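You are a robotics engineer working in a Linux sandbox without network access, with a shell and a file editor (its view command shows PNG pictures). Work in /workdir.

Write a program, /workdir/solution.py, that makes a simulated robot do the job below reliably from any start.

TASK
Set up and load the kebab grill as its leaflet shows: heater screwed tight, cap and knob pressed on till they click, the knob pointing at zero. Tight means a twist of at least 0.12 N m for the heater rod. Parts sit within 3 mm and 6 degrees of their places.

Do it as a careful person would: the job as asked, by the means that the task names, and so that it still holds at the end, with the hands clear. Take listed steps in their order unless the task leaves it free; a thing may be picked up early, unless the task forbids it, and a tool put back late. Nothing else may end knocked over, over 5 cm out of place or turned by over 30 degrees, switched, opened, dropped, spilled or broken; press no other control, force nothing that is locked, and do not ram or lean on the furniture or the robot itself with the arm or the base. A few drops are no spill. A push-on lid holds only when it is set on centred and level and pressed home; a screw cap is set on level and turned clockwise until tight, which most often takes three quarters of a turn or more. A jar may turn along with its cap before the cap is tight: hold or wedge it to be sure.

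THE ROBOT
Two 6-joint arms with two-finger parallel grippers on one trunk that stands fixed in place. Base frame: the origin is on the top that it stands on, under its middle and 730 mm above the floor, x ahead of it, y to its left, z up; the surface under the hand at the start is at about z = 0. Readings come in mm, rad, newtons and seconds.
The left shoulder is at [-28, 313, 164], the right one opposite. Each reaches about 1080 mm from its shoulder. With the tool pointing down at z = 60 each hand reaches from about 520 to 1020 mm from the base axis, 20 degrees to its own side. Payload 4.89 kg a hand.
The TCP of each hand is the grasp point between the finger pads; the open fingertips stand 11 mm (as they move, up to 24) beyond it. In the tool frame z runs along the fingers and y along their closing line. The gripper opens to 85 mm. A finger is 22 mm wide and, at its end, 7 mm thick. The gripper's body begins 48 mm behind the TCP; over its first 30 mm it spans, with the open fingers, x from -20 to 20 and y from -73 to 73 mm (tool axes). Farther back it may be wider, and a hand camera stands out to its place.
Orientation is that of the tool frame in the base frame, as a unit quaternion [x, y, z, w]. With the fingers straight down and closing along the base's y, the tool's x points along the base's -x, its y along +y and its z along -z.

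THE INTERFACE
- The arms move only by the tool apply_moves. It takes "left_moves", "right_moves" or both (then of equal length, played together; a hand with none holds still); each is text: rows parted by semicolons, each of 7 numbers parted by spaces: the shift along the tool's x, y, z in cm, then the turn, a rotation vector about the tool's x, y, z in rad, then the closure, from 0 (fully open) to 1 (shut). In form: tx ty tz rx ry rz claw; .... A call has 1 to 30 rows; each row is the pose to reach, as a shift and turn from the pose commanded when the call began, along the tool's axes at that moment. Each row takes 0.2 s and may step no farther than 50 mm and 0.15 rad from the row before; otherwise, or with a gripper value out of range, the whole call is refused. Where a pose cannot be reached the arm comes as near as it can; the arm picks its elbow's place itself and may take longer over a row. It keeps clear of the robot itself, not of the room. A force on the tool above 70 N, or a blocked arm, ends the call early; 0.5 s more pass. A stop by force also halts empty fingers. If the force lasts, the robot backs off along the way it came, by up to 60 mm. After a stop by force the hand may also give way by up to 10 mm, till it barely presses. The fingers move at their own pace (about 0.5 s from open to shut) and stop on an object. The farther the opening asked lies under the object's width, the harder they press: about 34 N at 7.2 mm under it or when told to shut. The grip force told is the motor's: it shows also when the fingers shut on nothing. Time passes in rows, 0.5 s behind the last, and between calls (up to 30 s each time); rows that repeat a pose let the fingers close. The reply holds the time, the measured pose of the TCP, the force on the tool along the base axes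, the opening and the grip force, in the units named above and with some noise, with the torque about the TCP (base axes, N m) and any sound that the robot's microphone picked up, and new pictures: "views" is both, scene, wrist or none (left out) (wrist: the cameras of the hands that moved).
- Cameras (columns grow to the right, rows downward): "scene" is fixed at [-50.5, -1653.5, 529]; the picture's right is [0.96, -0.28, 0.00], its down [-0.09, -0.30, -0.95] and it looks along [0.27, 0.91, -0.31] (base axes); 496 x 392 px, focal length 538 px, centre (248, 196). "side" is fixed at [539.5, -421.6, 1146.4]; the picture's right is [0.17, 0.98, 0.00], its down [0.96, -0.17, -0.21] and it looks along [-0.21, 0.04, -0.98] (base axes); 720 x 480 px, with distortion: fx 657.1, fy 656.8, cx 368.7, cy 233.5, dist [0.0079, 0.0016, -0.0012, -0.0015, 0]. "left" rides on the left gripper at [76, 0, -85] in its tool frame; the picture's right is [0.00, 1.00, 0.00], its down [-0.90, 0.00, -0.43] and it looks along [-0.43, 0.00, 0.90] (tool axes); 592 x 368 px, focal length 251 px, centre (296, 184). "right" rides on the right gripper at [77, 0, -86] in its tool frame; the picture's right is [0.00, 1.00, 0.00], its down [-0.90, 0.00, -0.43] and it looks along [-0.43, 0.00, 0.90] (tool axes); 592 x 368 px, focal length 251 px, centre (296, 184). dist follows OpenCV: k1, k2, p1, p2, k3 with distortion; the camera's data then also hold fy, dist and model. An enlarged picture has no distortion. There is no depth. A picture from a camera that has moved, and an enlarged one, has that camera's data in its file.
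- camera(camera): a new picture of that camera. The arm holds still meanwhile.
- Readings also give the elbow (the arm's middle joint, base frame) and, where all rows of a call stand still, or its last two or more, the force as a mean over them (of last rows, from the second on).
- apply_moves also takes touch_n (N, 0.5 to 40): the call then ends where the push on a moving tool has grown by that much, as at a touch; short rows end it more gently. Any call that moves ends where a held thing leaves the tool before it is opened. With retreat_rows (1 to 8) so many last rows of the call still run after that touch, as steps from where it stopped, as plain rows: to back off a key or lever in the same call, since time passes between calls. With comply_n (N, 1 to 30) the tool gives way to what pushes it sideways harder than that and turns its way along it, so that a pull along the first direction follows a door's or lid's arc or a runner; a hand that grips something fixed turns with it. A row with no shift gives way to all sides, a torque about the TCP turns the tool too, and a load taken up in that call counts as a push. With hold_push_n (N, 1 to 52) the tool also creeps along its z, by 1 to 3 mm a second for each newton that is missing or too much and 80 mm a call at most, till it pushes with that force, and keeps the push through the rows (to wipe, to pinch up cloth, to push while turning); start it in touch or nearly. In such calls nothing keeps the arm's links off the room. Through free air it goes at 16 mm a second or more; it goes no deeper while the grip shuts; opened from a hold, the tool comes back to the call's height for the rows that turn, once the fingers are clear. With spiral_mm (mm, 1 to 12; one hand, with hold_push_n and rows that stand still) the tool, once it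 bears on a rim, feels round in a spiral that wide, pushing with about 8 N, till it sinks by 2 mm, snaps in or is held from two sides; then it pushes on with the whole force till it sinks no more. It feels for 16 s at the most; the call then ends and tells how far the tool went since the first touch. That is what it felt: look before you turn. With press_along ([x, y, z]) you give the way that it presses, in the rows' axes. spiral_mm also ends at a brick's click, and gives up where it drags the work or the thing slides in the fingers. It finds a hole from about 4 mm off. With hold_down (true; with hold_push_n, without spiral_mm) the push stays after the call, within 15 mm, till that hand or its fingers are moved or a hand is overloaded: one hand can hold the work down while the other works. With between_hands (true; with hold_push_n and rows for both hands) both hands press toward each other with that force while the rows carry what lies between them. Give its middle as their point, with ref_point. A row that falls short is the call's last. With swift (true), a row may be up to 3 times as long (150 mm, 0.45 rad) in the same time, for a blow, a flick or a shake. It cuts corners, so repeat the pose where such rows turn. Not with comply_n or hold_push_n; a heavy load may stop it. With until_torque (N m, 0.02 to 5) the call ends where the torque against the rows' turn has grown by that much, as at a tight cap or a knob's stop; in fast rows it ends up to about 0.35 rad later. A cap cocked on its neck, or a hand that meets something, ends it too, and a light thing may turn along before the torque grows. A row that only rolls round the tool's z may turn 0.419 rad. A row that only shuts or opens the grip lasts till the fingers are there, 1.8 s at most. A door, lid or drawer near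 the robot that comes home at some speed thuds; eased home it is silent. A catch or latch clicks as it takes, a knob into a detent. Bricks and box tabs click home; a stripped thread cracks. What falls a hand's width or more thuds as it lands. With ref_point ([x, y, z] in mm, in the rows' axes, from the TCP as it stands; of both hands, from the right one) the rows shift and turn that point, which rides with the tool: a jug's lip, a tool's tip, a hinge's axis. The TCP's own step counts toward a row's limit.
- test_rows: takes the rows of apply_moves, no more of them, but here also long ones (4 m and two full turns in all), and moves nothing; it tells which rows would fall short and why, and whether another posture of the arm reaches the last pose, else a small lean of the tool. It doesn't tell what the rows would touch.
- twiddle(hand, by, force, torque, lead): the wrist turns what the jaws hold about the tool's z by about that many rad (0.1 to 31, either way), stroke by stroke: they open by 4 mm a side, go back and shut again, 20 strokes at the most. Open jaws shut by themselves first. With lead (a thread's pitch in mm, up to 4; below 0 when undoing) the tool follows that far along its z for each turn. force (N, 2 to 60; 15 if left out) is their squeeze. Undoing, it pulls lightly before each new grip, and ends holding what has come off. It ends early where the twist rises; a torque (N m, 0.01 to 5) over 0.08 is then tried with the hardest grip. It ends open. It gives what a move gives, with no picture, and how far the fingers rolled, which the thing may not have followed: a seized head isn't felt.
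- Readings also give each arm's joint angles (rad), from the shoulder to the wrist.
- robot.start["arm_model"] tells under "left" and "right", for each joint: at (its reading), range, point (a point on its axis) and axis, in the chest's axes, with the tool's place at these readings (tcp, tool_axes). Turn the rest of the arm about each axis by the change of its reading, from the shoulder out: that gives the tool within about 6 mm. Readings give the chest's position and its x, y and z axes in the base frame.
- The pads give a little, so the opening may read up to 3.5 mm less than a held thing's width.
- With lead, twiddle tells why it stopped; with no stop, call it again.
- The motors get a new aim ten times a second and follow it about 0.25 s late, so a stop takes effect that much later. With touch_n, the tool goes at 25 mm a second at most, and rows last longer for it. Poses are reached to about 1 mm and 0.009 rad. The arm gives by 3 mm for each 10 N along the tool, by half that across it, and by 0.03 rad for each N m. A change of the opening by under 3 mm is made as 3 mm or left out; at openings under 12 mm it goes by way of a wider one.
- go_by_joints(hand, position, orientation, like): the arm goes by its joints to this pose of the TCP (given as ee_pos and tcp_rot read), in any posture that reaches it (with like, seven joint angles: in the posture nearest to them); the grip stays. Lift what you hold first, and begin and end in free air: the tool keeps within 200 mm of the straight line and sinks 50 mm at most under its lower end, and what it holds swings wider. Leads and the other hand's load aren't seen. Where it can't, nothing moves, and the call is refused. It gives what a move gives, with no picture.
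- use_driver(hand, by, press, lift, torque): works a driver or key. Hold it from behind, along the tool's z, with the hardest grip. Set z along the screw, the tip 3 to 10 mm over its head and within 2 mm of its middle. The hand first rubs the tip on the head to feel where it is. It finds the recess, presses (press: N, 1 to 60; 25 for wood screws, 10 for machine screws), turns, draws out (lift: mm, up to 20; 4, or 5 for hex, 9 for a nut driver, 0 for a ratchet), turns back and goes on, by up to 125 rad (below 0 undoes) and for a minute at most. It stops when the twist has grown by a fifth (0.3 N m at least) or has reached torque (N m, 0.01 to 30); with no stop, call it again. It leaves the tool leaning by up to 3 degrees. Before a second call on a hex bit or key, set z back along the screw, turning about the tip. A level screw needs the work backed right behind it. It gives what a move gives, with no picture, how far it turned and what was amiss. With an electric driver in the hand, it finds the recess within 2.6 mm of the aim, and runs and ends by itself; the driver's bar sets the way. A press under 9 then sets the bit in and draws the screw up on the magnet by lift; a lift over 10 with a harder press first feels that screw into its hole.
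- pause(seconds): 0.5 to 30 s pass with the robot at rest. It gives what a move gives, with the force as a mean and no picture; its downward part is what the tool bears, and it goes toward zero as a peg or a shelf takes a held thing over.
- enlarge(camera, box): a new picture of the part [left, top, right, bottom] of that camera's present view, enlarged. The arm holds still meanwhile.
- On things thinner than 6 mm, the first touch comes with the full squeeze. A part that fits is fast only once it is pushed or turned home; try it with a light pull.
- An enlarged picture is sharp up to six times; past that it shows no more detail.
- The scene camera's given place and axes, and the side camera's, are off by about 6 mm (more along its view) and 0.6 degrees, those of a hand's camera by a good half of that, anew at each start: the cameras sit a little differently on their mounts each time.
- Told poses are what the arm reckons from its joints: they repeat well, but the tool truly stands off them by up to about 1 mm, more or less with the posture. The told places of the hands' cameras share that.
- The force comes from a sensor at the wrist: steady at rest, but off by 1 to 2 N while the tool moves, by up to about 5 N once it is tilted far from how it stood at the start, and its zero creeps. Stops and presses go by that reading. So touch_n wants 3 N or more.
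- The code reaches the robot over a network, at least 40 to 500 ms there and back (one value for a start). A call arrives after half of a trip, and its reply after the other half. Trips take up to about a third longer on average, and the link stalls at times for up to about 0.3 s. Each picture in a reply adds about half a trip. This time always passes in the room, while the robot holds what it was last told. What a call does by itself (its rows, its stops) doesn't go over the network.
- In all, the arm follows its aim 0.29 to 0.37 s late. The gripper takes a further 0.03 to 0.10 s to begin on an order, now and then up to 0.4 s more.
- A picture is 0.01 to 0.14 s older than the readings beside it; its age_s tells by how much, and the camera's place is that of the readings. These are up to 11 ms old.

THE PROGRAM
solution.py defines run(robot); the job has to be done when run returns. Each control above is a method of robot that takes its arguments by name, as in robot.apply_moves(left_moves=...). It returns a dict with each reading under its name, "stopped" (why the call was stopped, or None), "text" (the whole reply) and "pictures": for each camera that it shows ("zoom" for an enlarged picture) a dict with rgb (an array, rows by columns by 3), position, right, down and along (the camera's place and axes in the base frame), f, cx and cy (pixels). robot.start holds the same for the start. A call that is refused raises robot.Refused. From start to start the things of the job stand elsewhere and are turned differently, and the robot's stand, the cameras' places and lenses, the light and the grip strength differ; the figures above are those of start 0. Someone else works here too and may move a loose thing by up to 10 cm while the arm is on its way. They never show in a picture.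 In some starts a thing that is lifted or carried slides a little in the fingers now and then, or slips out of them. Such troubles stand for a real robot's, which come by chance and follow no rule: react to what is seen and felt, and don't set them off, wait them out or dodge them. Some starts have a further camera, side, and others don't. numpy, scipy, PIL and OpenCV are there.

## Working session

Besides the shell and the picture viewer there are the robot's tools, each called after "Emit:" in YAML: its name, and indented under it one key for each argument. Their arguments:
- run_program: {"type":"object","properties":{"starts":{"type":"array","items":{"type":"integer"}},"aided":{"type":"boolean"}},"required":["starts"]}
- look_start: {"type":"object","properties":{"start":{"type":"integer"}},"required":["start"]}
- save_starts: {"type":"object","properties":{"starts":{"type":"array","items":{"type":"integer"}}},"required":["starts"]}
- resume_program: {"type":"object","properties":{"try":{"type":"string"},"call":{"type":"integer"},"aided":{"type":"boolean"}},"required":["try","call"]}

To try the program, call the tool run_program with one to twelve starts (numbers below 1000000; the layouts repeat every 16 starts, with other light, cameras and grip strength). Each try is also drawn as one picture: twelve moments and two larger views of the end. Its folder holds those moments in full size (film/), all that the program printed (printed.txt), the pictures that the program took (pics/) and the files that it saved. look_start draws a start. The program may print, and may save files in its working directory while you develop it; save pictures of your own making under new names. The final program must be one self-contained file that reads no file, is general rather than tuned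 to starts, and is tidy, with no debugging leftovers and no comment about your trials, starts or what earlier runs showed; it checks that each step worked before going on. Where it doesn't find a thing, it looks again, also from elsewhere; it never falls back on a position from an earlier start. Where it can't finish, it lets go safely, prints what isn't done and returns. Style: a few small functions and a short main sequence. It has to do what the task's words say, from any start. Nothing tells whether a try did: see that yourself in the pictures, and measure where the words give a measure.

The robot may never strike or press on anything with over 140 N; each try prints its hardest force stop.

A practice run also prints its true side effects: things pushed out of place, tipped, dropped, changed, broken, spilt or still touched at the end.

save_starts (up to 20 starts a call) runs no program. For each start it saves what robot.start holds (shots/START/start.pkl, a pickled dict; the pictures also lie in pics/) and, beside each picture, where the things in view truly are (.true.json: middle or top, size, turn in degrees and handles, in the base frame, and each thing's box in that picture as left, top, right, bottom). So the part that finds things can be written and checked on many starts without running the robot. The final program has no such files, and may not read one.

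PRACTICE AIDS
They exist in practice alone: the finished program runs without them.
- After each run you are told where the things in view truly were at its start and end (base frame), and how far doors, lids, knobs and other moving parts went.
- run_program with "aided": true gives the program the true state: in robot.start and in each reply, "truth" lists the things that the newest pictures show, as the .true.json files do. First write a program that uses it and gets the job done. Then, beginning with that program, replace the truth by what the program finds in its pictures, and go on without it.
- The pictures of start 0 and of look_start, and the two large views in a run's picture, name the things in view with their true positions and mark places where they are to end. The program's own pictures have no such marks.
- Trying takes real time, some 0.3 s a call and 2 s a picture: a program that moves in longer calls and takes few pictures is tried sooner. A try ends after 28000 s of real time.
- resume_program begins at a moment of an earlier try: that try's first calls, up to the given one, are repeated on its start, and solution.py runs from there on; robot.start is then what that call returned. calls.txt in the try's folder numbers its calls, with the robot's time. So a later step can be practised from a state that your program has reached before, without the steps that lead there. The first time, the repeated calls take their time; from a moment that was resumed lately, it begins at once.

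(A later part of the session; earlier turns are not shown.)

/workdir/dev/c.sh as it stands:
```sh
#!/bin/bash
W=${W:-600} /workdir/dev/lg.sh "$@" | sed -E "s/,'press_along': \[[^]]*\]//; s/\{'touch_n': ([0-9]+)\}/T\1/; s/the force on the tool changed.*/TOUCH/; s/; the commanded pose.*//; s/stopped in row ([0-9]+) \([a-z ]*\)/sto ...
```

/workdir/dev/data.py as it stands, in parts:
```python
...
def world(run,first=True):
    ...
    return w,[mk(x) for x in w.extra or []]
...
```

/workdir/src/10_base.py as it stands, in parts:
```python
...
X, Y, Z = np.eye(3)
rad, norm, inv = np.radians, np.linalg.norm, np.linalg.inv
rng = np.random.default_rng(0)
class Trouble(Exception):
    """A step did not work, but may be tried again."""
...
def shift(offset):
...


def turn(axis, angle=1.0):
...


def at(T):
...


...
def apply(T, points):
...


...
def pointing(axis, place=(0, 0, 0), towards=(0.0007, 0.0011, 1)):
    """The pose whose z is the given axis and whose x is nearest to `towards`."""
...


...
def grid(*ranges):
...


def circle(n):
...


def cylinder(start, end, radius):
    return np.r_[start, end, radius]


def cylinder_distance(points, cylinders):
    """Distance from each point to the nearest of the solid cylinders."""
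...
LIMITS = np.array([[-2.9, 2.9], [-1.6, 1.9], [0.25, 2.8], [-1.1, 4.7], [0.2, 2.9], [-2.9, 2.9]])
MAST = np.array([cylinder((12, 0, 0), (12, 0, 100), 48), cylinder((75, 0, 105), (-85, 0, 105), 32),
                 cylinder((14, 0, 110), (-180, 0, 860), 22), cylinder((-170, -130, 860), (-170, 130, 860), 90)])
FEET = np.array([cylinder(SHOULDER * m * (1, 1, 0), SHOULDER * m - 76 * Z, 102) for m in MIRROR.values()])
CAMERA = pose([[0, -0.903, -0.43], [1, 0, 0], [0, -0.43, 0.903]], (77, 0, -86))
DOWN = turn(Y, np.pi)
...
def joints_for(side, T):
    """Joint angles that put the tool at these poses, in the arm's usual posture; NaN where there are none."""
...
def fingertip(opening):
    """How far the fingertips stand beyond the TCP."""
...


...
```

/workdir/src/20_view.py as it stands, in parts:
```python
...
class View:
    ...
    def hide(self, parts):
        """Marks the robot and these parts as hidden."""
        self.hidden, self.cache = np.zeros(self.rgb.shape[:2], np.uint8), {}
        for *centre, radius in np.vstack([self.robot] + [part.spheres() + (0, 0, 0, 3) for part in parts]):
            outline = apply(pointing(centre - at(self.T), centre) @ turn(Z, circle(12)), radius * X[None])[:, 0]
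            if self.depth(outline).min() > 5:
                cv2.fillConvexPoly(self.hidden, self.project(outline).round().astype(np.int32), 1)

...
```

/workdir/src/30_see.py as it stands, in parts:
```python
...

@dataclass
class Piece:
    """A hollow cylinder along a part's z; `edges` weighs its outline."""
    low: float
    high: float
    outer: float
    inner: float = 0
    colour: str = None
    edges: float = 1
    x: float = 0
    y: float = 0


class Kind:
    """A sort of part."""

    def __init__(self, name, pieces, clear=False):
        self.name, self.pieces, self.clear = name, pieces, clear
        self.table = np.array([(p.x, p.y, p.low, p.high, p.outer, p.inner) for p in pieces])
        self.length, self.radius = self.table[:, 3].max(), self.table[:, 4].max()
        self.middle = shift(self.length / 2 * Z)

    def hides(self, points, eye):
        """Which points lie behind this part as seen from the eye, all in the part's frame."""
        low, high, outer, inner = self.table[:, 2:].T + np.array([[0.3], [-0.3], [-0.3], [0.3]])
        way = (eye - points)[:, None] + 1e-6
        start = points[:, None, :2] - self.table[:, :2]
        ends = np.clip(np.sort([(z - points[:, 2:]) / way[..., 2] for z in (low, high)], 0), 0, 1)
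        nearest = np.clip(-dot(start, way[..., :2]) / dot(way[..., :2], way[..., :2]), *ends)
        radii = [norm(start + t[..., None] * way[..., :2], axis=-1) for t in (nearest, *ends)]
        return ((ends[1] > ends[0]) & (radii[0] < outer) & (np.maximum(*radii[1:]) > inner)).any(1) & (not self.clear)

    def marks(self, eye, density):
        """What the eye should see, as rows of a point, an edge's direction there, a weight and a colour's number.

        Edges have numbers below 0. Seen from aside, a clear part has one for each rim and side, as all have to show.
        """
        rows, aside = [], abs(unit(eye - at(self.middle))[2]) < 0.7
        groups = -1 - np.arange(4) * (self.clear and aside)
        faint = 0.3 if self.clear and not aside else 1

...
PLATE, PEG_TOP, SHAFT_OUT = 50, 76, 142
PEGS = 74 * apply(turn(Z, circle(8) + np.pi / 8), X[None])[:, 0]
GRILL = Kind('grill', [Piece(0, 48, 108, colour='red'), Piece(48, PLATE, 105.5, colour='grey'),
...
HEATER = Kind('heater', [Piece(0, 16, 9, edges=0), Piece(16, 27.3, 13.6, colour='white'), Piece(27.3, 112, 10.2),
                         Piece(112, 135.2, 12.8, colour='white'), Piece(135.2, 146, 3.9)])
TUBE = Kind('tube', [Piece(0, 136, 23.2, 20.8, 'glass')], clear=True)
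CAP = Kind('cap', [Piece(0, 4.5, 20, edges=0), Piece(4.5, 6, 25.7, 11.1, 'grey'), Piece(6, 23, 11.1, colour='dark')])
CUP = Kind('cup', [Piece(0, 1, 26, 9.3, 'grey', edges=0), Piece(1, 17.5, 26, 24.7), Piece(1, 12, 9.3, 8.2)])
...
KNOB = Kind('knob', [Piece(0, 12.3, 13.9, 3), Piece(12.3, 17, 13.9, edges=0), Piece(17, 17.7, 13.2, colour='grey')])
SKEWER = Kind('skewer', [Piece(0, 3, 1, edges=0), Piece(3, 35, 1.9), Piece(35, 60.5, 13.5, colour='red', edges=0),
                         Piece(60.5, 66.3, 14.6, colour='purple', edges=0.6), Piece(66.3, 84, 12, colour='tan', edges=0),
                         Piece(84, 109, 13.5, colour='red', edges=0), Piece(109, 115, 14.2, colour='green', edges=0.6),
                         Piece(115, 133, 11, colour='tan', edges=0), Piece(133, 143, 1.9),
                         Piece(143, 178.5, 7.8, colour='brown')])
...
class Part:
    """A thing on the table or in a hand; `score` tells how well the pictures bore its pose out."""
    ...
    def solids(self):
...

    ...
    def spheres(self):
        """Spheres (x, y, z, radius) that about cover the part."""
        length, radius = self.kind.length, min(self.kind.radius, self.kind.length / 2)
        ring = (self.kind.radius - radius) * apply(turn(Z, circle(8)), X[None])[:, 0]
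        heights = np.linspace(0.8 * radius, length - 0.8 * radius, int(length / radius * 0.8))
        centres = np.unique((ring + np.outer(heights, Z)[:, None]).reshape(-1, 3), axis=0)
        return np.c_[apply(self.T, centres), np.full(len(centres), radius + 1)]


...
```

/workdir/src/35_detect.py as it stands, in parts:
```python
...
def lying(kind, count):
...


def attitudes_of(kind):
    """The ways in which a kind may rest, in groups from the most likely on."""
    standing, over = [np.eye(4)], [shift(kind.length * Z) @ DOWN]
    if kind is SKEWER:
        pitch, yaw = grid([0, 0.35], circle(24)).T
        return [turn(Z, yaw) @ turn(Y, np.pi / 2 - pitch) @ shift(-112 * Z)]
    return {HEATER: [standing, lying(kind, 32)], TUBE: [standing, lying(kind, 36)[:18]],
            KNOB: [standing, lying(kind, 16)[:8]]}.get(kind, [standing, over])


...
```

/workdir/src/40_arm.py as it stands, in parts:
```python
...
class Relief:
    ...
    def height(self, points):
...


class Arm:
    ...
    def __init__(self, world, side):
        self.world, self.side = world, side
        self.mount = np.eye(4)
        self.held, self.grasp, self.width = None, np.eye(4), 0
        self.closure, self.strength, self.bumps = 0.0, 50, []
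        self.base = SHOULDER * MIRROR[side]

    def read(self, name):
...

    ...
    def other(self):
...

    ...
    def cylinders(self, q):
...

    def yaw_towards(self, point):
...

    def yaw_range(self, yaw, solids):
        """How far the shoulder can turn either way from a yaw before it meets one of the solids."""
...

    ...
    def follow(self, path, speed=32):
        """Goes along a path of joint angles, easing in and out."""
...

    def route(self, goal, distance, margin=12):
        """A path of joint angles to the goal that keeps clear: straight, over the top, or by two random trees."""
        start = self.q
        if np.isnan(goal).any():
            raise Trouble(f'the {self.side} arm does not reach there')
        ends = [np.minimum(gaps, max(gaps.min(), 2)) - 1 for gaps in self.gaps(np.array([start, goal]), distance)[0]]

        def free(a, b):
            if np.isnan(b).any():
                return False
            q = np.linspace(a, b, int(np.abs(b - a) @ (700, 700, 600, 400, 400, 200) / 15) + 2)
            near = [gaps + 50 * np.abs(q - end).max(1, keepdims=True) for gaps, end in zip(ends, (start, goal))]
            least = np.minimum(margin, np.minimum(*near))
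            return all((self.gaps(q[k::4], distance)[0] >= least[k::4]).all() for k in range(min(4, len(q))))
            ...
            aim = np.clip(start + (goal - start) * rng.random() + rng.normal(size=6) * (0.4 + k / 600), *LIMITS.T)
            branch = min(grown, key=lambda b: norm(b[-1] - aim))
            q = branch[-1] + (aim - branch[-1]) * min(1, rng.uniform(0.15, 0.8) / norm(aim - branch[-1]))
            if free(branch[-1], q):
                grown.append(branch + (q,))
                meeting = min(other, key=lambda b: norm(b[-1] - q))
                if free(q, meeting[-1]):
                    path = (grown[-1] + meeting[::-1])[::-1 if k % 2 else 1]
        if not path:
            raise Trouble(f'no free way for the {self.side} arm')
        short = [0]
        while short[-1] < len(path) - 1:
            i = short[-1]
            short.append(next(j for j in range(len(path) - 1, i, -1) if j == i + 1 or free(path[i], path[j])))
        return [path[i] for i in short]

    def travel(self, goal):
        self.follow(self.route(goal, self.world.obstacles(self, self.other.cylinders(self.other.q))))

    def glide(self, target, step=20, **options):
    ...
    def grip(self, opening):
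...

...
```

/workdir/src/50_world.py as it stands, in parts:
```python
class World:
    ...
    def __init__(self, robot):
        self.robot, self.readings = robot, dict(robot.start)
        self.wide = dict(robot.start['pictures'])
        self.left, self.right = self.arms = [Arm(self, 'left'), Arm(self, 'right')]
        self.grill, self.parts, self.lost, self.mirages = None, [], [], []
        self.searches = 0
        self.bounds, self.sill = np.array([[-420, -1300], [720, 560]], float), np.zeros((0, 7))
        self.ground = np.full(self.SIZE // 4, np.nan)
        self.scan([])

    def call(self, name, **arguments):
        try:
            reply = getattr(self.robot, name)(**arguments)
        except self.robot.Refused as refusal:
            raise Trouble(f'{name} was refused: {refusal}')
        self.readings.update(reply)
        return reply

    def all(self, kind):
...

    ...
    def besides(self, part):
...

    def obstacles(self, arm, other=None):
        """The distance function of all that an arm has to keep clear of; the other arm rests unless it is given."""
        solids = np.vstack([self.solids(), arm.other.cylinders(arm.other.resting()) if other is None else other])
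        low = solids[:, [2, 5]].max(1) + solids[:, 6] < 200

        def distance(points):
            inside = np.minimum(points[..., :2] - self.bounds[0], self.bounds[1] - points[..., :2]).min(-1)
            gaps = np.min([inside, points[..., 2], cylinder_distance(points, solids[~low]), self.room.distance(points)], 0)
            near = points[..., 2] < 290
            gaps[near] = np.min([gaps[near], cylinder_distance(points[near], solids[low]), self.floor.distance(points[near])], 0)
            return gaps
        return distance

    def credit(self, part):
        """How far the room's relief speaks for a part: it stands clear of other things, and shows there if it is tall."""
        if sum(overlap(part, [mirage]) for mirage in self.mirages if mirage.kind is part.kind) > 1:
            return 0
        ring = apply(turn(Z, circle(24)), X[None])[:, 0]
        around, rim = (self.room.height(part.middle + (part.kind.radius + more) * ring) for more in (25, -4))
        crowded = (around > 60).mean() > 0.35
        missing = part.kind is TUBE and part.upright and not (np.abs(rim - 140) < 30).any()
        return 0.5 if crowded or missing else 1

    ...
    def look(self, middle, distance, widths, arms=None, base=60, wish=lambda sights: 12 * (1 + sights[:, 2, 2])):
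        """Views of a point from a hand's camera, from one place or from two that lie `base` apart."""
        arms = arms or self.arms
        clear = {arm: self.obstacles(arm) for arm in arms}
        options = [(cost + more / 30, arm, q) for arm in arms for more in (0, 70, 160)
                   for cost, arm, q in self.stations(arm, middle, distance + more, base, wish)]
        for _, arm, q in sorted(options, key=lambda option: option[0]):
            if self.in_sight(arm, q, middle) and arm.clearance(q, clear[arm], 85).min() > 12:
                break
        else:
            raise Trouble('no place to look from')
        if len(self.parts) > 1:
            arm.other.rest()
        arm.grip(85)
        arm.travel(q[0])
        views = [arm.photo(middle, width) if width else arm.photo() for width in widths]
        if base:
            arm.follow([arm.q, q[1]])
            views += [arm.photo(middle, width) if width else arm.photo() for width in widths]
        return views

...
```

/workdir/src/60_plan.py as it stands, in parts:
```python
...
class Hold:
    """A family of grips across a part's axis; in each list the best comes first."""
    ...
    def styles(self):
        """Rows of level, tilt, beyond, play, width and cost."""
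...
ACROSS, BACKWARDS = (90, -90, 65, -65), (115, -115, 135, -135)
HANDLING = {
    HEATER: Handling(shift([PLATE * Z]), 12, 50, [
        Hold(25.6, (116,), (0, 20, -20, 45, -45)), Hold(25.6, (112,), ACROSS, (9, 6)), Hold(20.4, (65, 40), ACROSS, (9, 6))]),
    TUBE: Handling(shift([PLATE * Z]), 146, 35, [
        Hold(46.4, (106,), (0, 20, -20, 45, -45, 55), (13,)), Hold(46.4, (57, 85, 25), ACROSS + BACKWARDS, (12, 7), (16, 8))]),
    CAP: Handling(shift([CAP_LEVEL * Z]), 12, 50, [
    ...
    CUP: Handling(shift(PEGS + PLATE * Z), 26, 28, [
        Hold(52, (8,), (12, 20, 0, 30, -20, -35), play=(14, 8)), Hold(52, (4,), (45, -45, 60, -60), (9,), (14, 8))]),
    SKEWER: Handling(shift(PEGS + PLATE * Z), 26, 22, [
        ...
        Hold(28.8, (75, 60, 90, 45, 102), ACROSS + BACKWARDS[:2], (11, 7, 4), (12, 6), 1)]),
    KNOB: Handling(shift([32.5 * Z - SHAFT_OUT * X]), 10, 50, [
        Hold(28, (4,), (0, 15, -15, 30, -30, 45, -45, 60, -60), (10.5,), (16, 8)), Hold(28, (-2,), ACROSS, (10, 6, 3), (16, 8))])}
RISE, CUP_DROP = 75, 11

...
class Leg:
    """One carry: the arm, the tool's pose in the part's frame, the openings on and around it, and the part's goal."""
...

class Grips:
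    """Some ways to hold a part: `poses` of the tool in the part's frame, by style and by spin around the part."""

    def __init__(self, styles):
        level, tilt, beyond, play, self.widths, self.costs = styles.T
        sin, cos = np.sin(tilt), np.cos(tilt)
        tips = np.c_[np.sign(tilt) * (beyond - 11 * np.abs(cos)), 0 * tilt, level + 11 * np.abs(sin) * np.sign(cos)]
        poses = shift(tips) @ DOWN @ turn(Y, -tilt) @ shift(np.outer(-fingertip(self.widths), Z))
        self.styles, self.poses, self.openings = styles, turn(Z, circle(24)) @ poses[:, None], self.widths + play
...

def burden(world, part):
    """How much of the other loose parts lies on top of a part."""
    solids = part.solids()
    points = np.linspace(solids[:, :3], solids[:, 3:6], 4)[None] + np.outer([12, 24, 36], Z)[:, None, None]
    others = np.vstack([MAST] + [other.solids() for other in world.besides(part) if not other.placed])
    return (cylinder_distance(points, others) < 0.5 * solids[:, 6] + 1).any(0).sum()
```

```bash
cd /workdir; cp -r src tmp/src_0240; python3 - <<'E'
import re
p='src/60_plan.py'; s=open(p).read()
a=s.index('class Grips:'); b=s.index('def burden(')
new='''@dataclass
class Grips:
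    """Some ways to hold a part, as poses of the tool in the part's frame; each may be spun around the part."""
    poses: np.ndarray
    widths: np.ndarray
    openings: np.ndarray
    costs: np.ndarray

    def some(self, numbers):
        return Grips(*(values[numbers] for values in vars(self).values()))

    def tools(self, T):
        """The tool's poses for a part at T, by grip and spin."""
        return T @ SPINS @ self.poses[:, None]

    def rate_for(self, world, arm, T, top):
        """The costs at a part at T, for a hand that comes down from `top` above it; infinite where it cannot."""
        tools, rises = self.tools(T), np.r_[0, 12, np.linspace(30, top, int(top / 35) + 1)]
        reach = shift(np.outer(fingertip(self.widths) - fingertip(self.openings), Z))
        q = joints_for(arm.side, shift(np.outer(rises, Z))[:, None, None] @ tools @ reach[:, None])
        low, high = arm.yaw_range(arm.yaw_towards(world.grill.middle), world.solids())
        usable = (np.abs(np.diff(q, axis=0)).max((0, 3)) < 0.5) & (low < q[0, ..., 0]) & (q[0, ..., 0] < high)
        usable &= (tools[..., 2, 2] < 0.1) & (np.abs(tools[..., 2, 1]) < 0.55)
        strain = (((q[0] - LIMITS.mean(1)) / np.ptp(LIMITS, axis=1) * 2) ** 4).sum(-1)
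        costs = np.where(usable, 2 * strain + self.costs[:, None], np.inf)
        for tool in arm.failed:
            costs += 8 * (norm(tools - tool, axis=-2)[..., 1:] < (0.4, 0.3, 15)).all(-1)
        distance = world.obstacles(arm) if usable.any() else None
        for level, opening in product(q, np.unique(self.openings)):
            chosen = np.isfinite(costs) & (self.openings == opening)[:, None]
            if chosen.any():
                gaps, radii = arm.gaps(level[chosen], distance, opening)
                crowding = np.exp(-np.maximum(gaps, 0) / (2 + 0.25 * radii)) @ np.sqrt(radii) / 12
                costs[chosen] += np.where(gaps.min(1) > 0.3, crowding, np.inf)
        return costs

    def rate(self, world, T, top=RISE):
        """The costs by arm, grip and spin."""
        return np.stack([self.rate_for(world, arm, T, top) for arm in world.arms])

    def leg(self, world, start, end, goal, keyed=False):
        """The cheapest carry, from the costs at its two ends; a keyed part may not spin at its goal."""
        totals = start + (end if keyed else end.min(-1, keepdims=True))
        arm, k, spin = np.unravel_index(totals.argmin(), totals.shape)
        goal = goal if keyed else goal @ SPINS[end[arm, k].argmin()] @ inv(SPINS[spin])
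        return Leg(totals.min(), world.arms[arm], SPINS[spin] @ self.poses[k], self.widths[k], self.openings[k], goal)

    def on_the_spot(self, world, T):
        """The best grip on a part that is to stay where it is."""
        costs = self.rate(world, T)
        return self.leg(world, costs, costs, T, True)


def grips_of(holds):
    level, tilt, beyond, play, widths, costs = np.vstack([hold.styles() for hold in holds]).T
    sin, cos = np.sin(tilt), np.cos(tilt)
    tips = np.c_[np.sign(tilt) * (beyond - 11 * np.abs(cos)), 0 * tilt, level + 11 * np.abs(sin) * np.sign(cos)]
    poses = shift(tips) @ DOWN @ turn(Y, -tilt) @ shift(np.outer(-fingertip(widths), Z))
    return Grips(poses, widths, widths + play, costs)


def hover_height(kind):
    return HANDLING[kind].mouth + 22


def seat_costs(world, kind, seat):
    """The grips with which a kind is seated, and their costs at a seat; those with a blocked view cost more."""
    grips, T = grips_of(HANDLING[kind].holds[:1]), world.grill.T @ seat
    costs = grips.rate(world, shift(CUP_DROP * Z * (kind is CUP)) @ T, max(hover_height(kind), RISE))
    if kind is SKEWER:
        eyes = at(shift(hover_height(kind) * Z) @ grips.tools(T) @ CAMERA)
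        lines = np.array([np.linspace(eyes, at(T) + z * Z, 12)[:-3] for z in (60, 100, 140)])
        placed = np.vstack([part.solids() for part in world.parts if part.placed])
        costs += 12 * (cylinder_distance(lines, placed) < 8).any(1).mean(0)
    return grips, costs


def free_places(world, part):
    """Poses in which a part could be put down on level ground, well clear of all else, the handiest first."""
    kind, middle = part.kind, world.grill.middle
    standing = list(SPINS[::2 if kind in (KNOB, TUBE) else 24])
    attitudes = standing * (kind is not SKEWER and (part.upright or kind is not HEATER))
    attitudes += list(lying(kind, 12)) * (kind is SKEWER or not part.upright)
    spots = grid(np.arange(130, 560, 30), middle[1] + np.arange(-480, 540, 30), [0])
    poses = (shift(spots)[:, None] @ np.array(attitudes)).reshape(-1, 4, 4)
    spheres = Part(kind, np.eye(4)).spheres()
    centres, radius = apply(poses, spheres[:, :3]), spheres[0, 3]
    rim = (centres[:, :, None] + (radius + 8) * ring(4)).reshape(len(poses), -1, 3)
    heights = np.maximum(np.maximum(world.floor.height(rim), world.room.height(rim)), 0)
    others = np.vstack([MAST, FEET] + [other.solids() for other in world.besides(part)])
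    level = np.flatnonzero((np.ptp(heights, axis=1) < 1) & (heights[:, 0] <= world.BOARD))
    level = level[[cylinder_distance(centres[k], others).min() > radius + 20 for k in level]]
    poses = shift(np.outer(heights[level, 0], Z)) @ poses[level]
    way = sum(norm(at(poses @ kind.middle) - end, axis=1) for end in (part.middle, middle))
    return poses[np.argsort(way + 600 * ~world.scanned(rim[level]).all(1) + 400 * rng.random(len(way)))]


def relay_leg(world, part, seat):
    """The cheapest carry to a free place, if possible one from where the part can be taken to its seat."""
    seating, end = seat_costs(world, part.kind, seat)
    moving = grips_of(HANDLING[part.kind].holds)
    start = moving.rate(world, part.T)
    best = np.argsort(start.min((0, 2)))[:16]
    moving, start, legs, keyed = moving.some(best), start[:, best], [], part.kind is KNOB
    for place in free_places(world, part)[:200] if np.isfinite(start).any() else ():
        second = seating.leg(world, seating.rate(world, place), end, place, keyed).cost
        if second < np.inf or sum(leg.cost >= DETOUR for leg in legs) < 25:
            first = moving.leg(world, start, moving.rate(world, place), place, keyed and place[2, 2] > 0.5)
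            first.cost += min(second, DETOUR * (2 - place[2, 2]))
            legs += [first] if first.cost < np.inf else []
        if sum(leg.cost < DETOUR for leg in legs) >= 10:
            break
    if not legs:
        raise Trouble(f'no way to move the {part.kind.name}')
    return min(legs, key=lambda leg: leg.cost)


def way_down(world, arm):
    """The carry that takes a held part to a free place, as it is held now."""
    grips = Grips(inv(arm.grasp)[None], np.array([arm.width]), np.array([arm.width + 10]), np.zeros(1))
    for place in [*free_places(world, arm.held)[:200], arm.held.T]:
        costs = grips.rate_for(world, arm, place, RISE)[0]
        if costs.min() < 20:
            break
    return Leg(costs.min(), arm, grips.poses[0], arm.width, grips.openings[0], place @ SPINS[costs.argmin()])


def sidestep(world, part):
    """A small level step that takes a part away from what stands close beside it, if anything does."""
    steps, spheres = np.vstack([np.zeros(3), 3 * ring(8)]), part.spheres()
    others = np.vstack([MAST, FEET] + [other.solids() for other in world.besides(part)])
    gaps = cylinder_distance(spheres[:, :3] + steps[:, None] + 10 * Z, others) - spheres[:, 3]
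    return steps[np.argmax(np.minimum(gaps.min(1), 4) - norm(steps, axis=1) / 3)]


'''
s=s[:a]+new+s[b:]
s=s.replace("RISE, CUP_DROP = 75, 11","RISE, CUP_DROP, DETOUR = 75, 11, 100\nSPINS = turn(Z, circle(24))")
s=s.replace("Hold(52, (4,), (45, -45, 60, -60), (9,), (14, 8))]),","Hold(52, (4,), (45, -45, 60, -60), (9,), (14, 8)),\n        Hold(52, (13.5,), (135, -135), (9,), (14, 8))]),")
s=s.replace("shift([32.5 * Z - SHAFT_OUT * X]), 10, 50","shift([31.5 * Z - SHAFT_OUT * X]), 11, 50")
s=s.replace("Hold(28, (4,), (0, 15, -15, 30, -30, 45, -45, 60, -60), (10.5,), (16, 8)), Hold(28, (-2,), ACROSS, (10, 6, 3), (16, 8))])}",
"Hold(28, (4,), (0, 15, -15, 30, -30, 45, -45, 60, -60), (10.5,), (16, 8)),\n        Hold(28, (-2,), ACROSS, (10, 6, 3), (16, 8)), Hold(28, (14,), (135, -135), (10,), (16, 8))])}")
open(p,'w').write(s)

p='src/10_base.py'; s=open(p).read()
s=s.replace('''def cylinder(start''','''def ring(n):
    """Level unit vectors all round."""
    return np.c_[np.cos(circle(n)), np.sin(circle(n)), np.zeros(n)]


def cylinder(start''')
open(p,'w').write(s)

p='src/30_see.py'; s=open(p).read()
s=s.replace("PEGS = 74 * apply(turn(Z, circle(8) + np.pi / 8), X[None])[:, 0]","PEGS = 74 * ring(16)[1::2]")
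s=s.replace("ring = (self.kind.radius - radius) * apply(turn(Z, circle(8)), X[None])[:, 0]","around = (self.kind.radius - radius) * ring(8)").replace("np.unique((ring + np.outer","np.unique((around + np.outer")
open(p,'w').write(s)

p='src/20_view.py'; s=open(p).read()
s=s.replace("outline = apply(pointing(centre - at(self.T), centre) @ turn(Z, circle(12)), radius * X[None])[:, 0]","outline = apply(pointing(centre - at(self.T), centre), radius * ring(12))")
open(p,'w').write(s)

p='src/40_arm.py'; s=open(p).read()
s=s.replace("self.closure, self.strength, self.bumps = 0.0, 50, []","self.closure, self.strength, self.failed = 0.0, 50, []")
s=s.replace("def route(self, goal, distance, margin=12):","def route(self, goal, distance, margin):")
s=s.replace('''        start = self.q
        if np.isnan(goal).any():
            raise Trouble(f'the {self.side} arm does not reach there')
''','''        start = self.q
''')
s=s.replace('''        if not path:
            raise Trouble(f'no free way for the {self.side} arm')
''','''        if not path:
            return None
''')
s=s.replace('''        self.follow(self.route(goal, self.world.obstacles(self, self.other.cylinders(self.other.q))))
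''','''        distance = self.world.obstacles(self, self.other.cylinders(self.other.q))
        path = np.isfinite(goal).all() and (self.route(goal, distance, 12) or self.route(goal, distance, 3))
        if not path:
            raise Trouble(f'no free way for the {self.side} arm')
        self.follow(path)
''')
open(p,'w').write(s)

p='src/50_world.py'; s=open(p).read()
s=s.replace('''        arm.grip(85)
        arm.travel(q[0])
''','''        arm.travel(q[0])
        arm.grip(85)
''')
s=s.replace("self.searches = 0\n","self.searches, self.clicks = 0, 0\n")
s=s.replace('''        self.readings.update(reply)
''','''        self.readings.update(reply)
        self.clicks += any(sound in reply.get('heard', '') for sound in ('snap', 'click'))
''')
s=s.replace('''        ring = apply(turn(Z, circle(24)), X[None])[:, 0]
        around, rim = (self.room.height(part.middle + (part.kind.radius + more) * ring) for more in (25, -4))''','''        around, rim = (self.room.height(part.middle + (part.kind.radius + more) * ring(24)) for more in (25, -4))''')
s=s.replace('''    def obstacles(self''','''    def scanned(self, points):
        """Which points lie over ground that has been seen from close by."""
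        cells = np.moveaxis((points[..., :2] - self.CORNER) / 4, -1, 0)
        return ndimage.map_coordinates(np.isfinite(self.ground), cells, order=0)

    def obstacles(self''')
open(p,'w').write(s)

p='src/35_detect.py'; s=open(p).read()
s=s.replace('''            KNOB: [standing, lying(kind, 16)[:8]]}.get(kind, [standing, over])''','''            KNOB: [standing, lying(kind, 16)[:8]], CAP: [standing, over], CUP: [standing, over]}[kind]''')
open(p,'w').write(s)
E
grep -n "heard" runs/034_start2/log.txt | cut -c1-100 | head -3; dev/c.sh 034_start2 1 40 | head -40
```

```text
19:#15 apply_moves left {'hold_push_n': 30, 'press_along': [0.001531281828822282, 0.0036942673885947
#1 right  rows=9 p=[263.8,-448.4,138.7] F=[0.6,-0.4,0.4] M=[0.09,0.04,-0.01] o=84.7 g=0.1
#4 right  rows=5 p=[293.8,-395.3,139.4] F=[0.5,-1.0,0.9] M=[0.13,0.0,-0.02] o=84.7 g=0.0
knob 0.89 [-0.2,-1.52,-0.41] 15.78
#7 right  rows=28 p=[-64.1,-289.7,658.0] F=[-0.2,-0.1,0.6] M=[0.01,-0.01,0.0] o=84.7 g=0.0
#8 left  rows=1 p=[195.3,298.3,657.7] F=[0.6,0.3,-0.7] M=[0.01,0.07,0.01] o=0.0 g=43.0
#9 left  rows=23 p=[465.5,7.4,504.5] F=[0.1,0.0,-1.0] M=[0.02,0.01,0.01] o=0.0 g=42.3
#10 left  rows=23 p=[232.1,-396.8,115.5] F=[0.1,-0.1,-0.1] M=[0.05,0.01,0.01] o=0.0 g=42.2
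#11 left  rows=7 p=[232.4,-397.1,85.5] F=[-0.2,-0.3,-0.3] M=[0.07,-0.04,0.02] o=0.0 g=41.8
#12 left T5 rows=7 p=[233.1,-396.3,73.8] F=[-0.1,0.8,3.7] M=[0.08,0.02,0.01] o=0.0 g=42.6
gap -0.99
#13 left {'hold_push_n': 10} rows=6 p=[233.2,-396.3,73.7] F=[-0.4,2.8,9.6] M=[0.14,0.09,0.0] o=0.0 g=42.9
gap 10 [0.5,0.29,-1.09]
#14 left {'hold_push_n': 20} rows=6 p=[232.4,-396.5,71.1] F=[-4.9,5.5,20.6] M=[0.23,0.12,0.01] o=0.0 g=42.4
gap 20 [-0.3,0.09,-3.69]
#15 left {'hold_push_n': 30} rows=6 p=[232.0,-395.9,70.3] F=[-6.9,10.3,28.9] M=[0.22,0.01,0.03] o=0.0 g=42.7 | heard: snap
gap 30 [-0.7,0.69,-4.49]
#16 left {'hold_push_n': 40} rows=6 p=[232.0,-395.9,70.2] F=[-7.1,12.3,39.5] M=[0.26,0.05,0.05] o=0.0 g=43.1
gap 40 [-0.7,0.69,-4.59]
#17 left {'hold_push_n': 48} rows=6 p=[232.0,-396.0,70.1] F=[-8.0,14.8,48.8] M=[0.39,0.07,0.05] o=0.0 g=43.0
gap 48 [-0.7,0.59,-4.69]
#18 left {'hold_push_n': 2} rows=2 p=[232.1,-396.1,70.4] F=[-4.0,4.1,13.6] M=[0.1,0.01,0.03] o=0.0 g=43.2
gap [-0.6,0.49,-4.39]
#19 left  rows=6 p=[233.6,-396.5,108.2] F=[0.1,0.2,-0.9] M=[-0.02,-0.01,-0.02] o=0.0 g=42.3
#20 left  rows=1 p=[233.6,-396.5,108.0] F=[0.4,0.2,-0.7] M=[-0.01,0.05,-0.02] o=44.5 g=0.0
mark 14.66
#23 left T4 rows=24 p=[233.2,-396.8,61.5] F=[0.1,-0.3,-0.2] M=[0.06,0.01,0.01] o=44.5 g=0.0
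#24 left  rows=1 p=[233.1,-396.9,61.4] F=[-0.2,-0.2,0.1] M=[0.07,-0.03,0.01] o=33.2 g=0.1
#25 left  rows=1 p=[233.1,-396.9,61.5] F=[0.6,-0.1,0.0] M=[0.06,0.02,0.0] o=29.3 g=0.1
#26 left  rows=1 p=[233.7,-396.3,61.6] F=[2.6,-1.5,-0.7] M=[0.09,-0.07,0.01] o=27.6 g=34.4
#27 left T4 rows=4 p=[233.6,-396.0,61.4] F=[0.3,1.2,-0.4] M=[0.11,-0.04,-0.02] o=27.6 g=34.4 | stop4: TOUCH
#28 left  rows=1 p=[233.6,-396.1,61.4] F=[0.9,3.8,0.0] M=[0.11,-0.05,0.03] o=27.6 g=33.9
#29 left {'until_torque': 0.15} rows=10 p=[233.4,-396.2,61.4] F=[0.9,3.8,-0.4] M=[0.03,-0.01,0.03] o=27.6 g=34.4
#30 left  rows=1 p=[233.0,-396.7,61.5] F=[0.1,0.1,-0.3] M=[0.02,0.0,0.0] o=44.5 g=0.0
#31 left  rows=7 p=[233.0,-396.8,115.0] F=[0.2,-0.1,-0.6] M=[0.06,0.02,-0.02] o=44.5 g=0.1
mark -0.38
#34 left  rows=1 p=[232.9,-396.8,114.8] F=[0.1,0.1,-0.8] M=[0.01,0.0,-0.03] o=85.1 g=0.0
#35 left  rows=14 p=[294.2,-396.3,138.8] F=[-0.2,-0.5,0.4] M=[0.06,-0.05,-0.02] o=85.1 g=0.2
#38 left  rows=5 p=[264.4,-344.1,138.6] F=[0.4,-0.7,0.0] M=[0.11,0.03,-0.03] o=85.1 g=0.1
knob 0.81 [-0.17,-0.65,-1.95] 0.18
```

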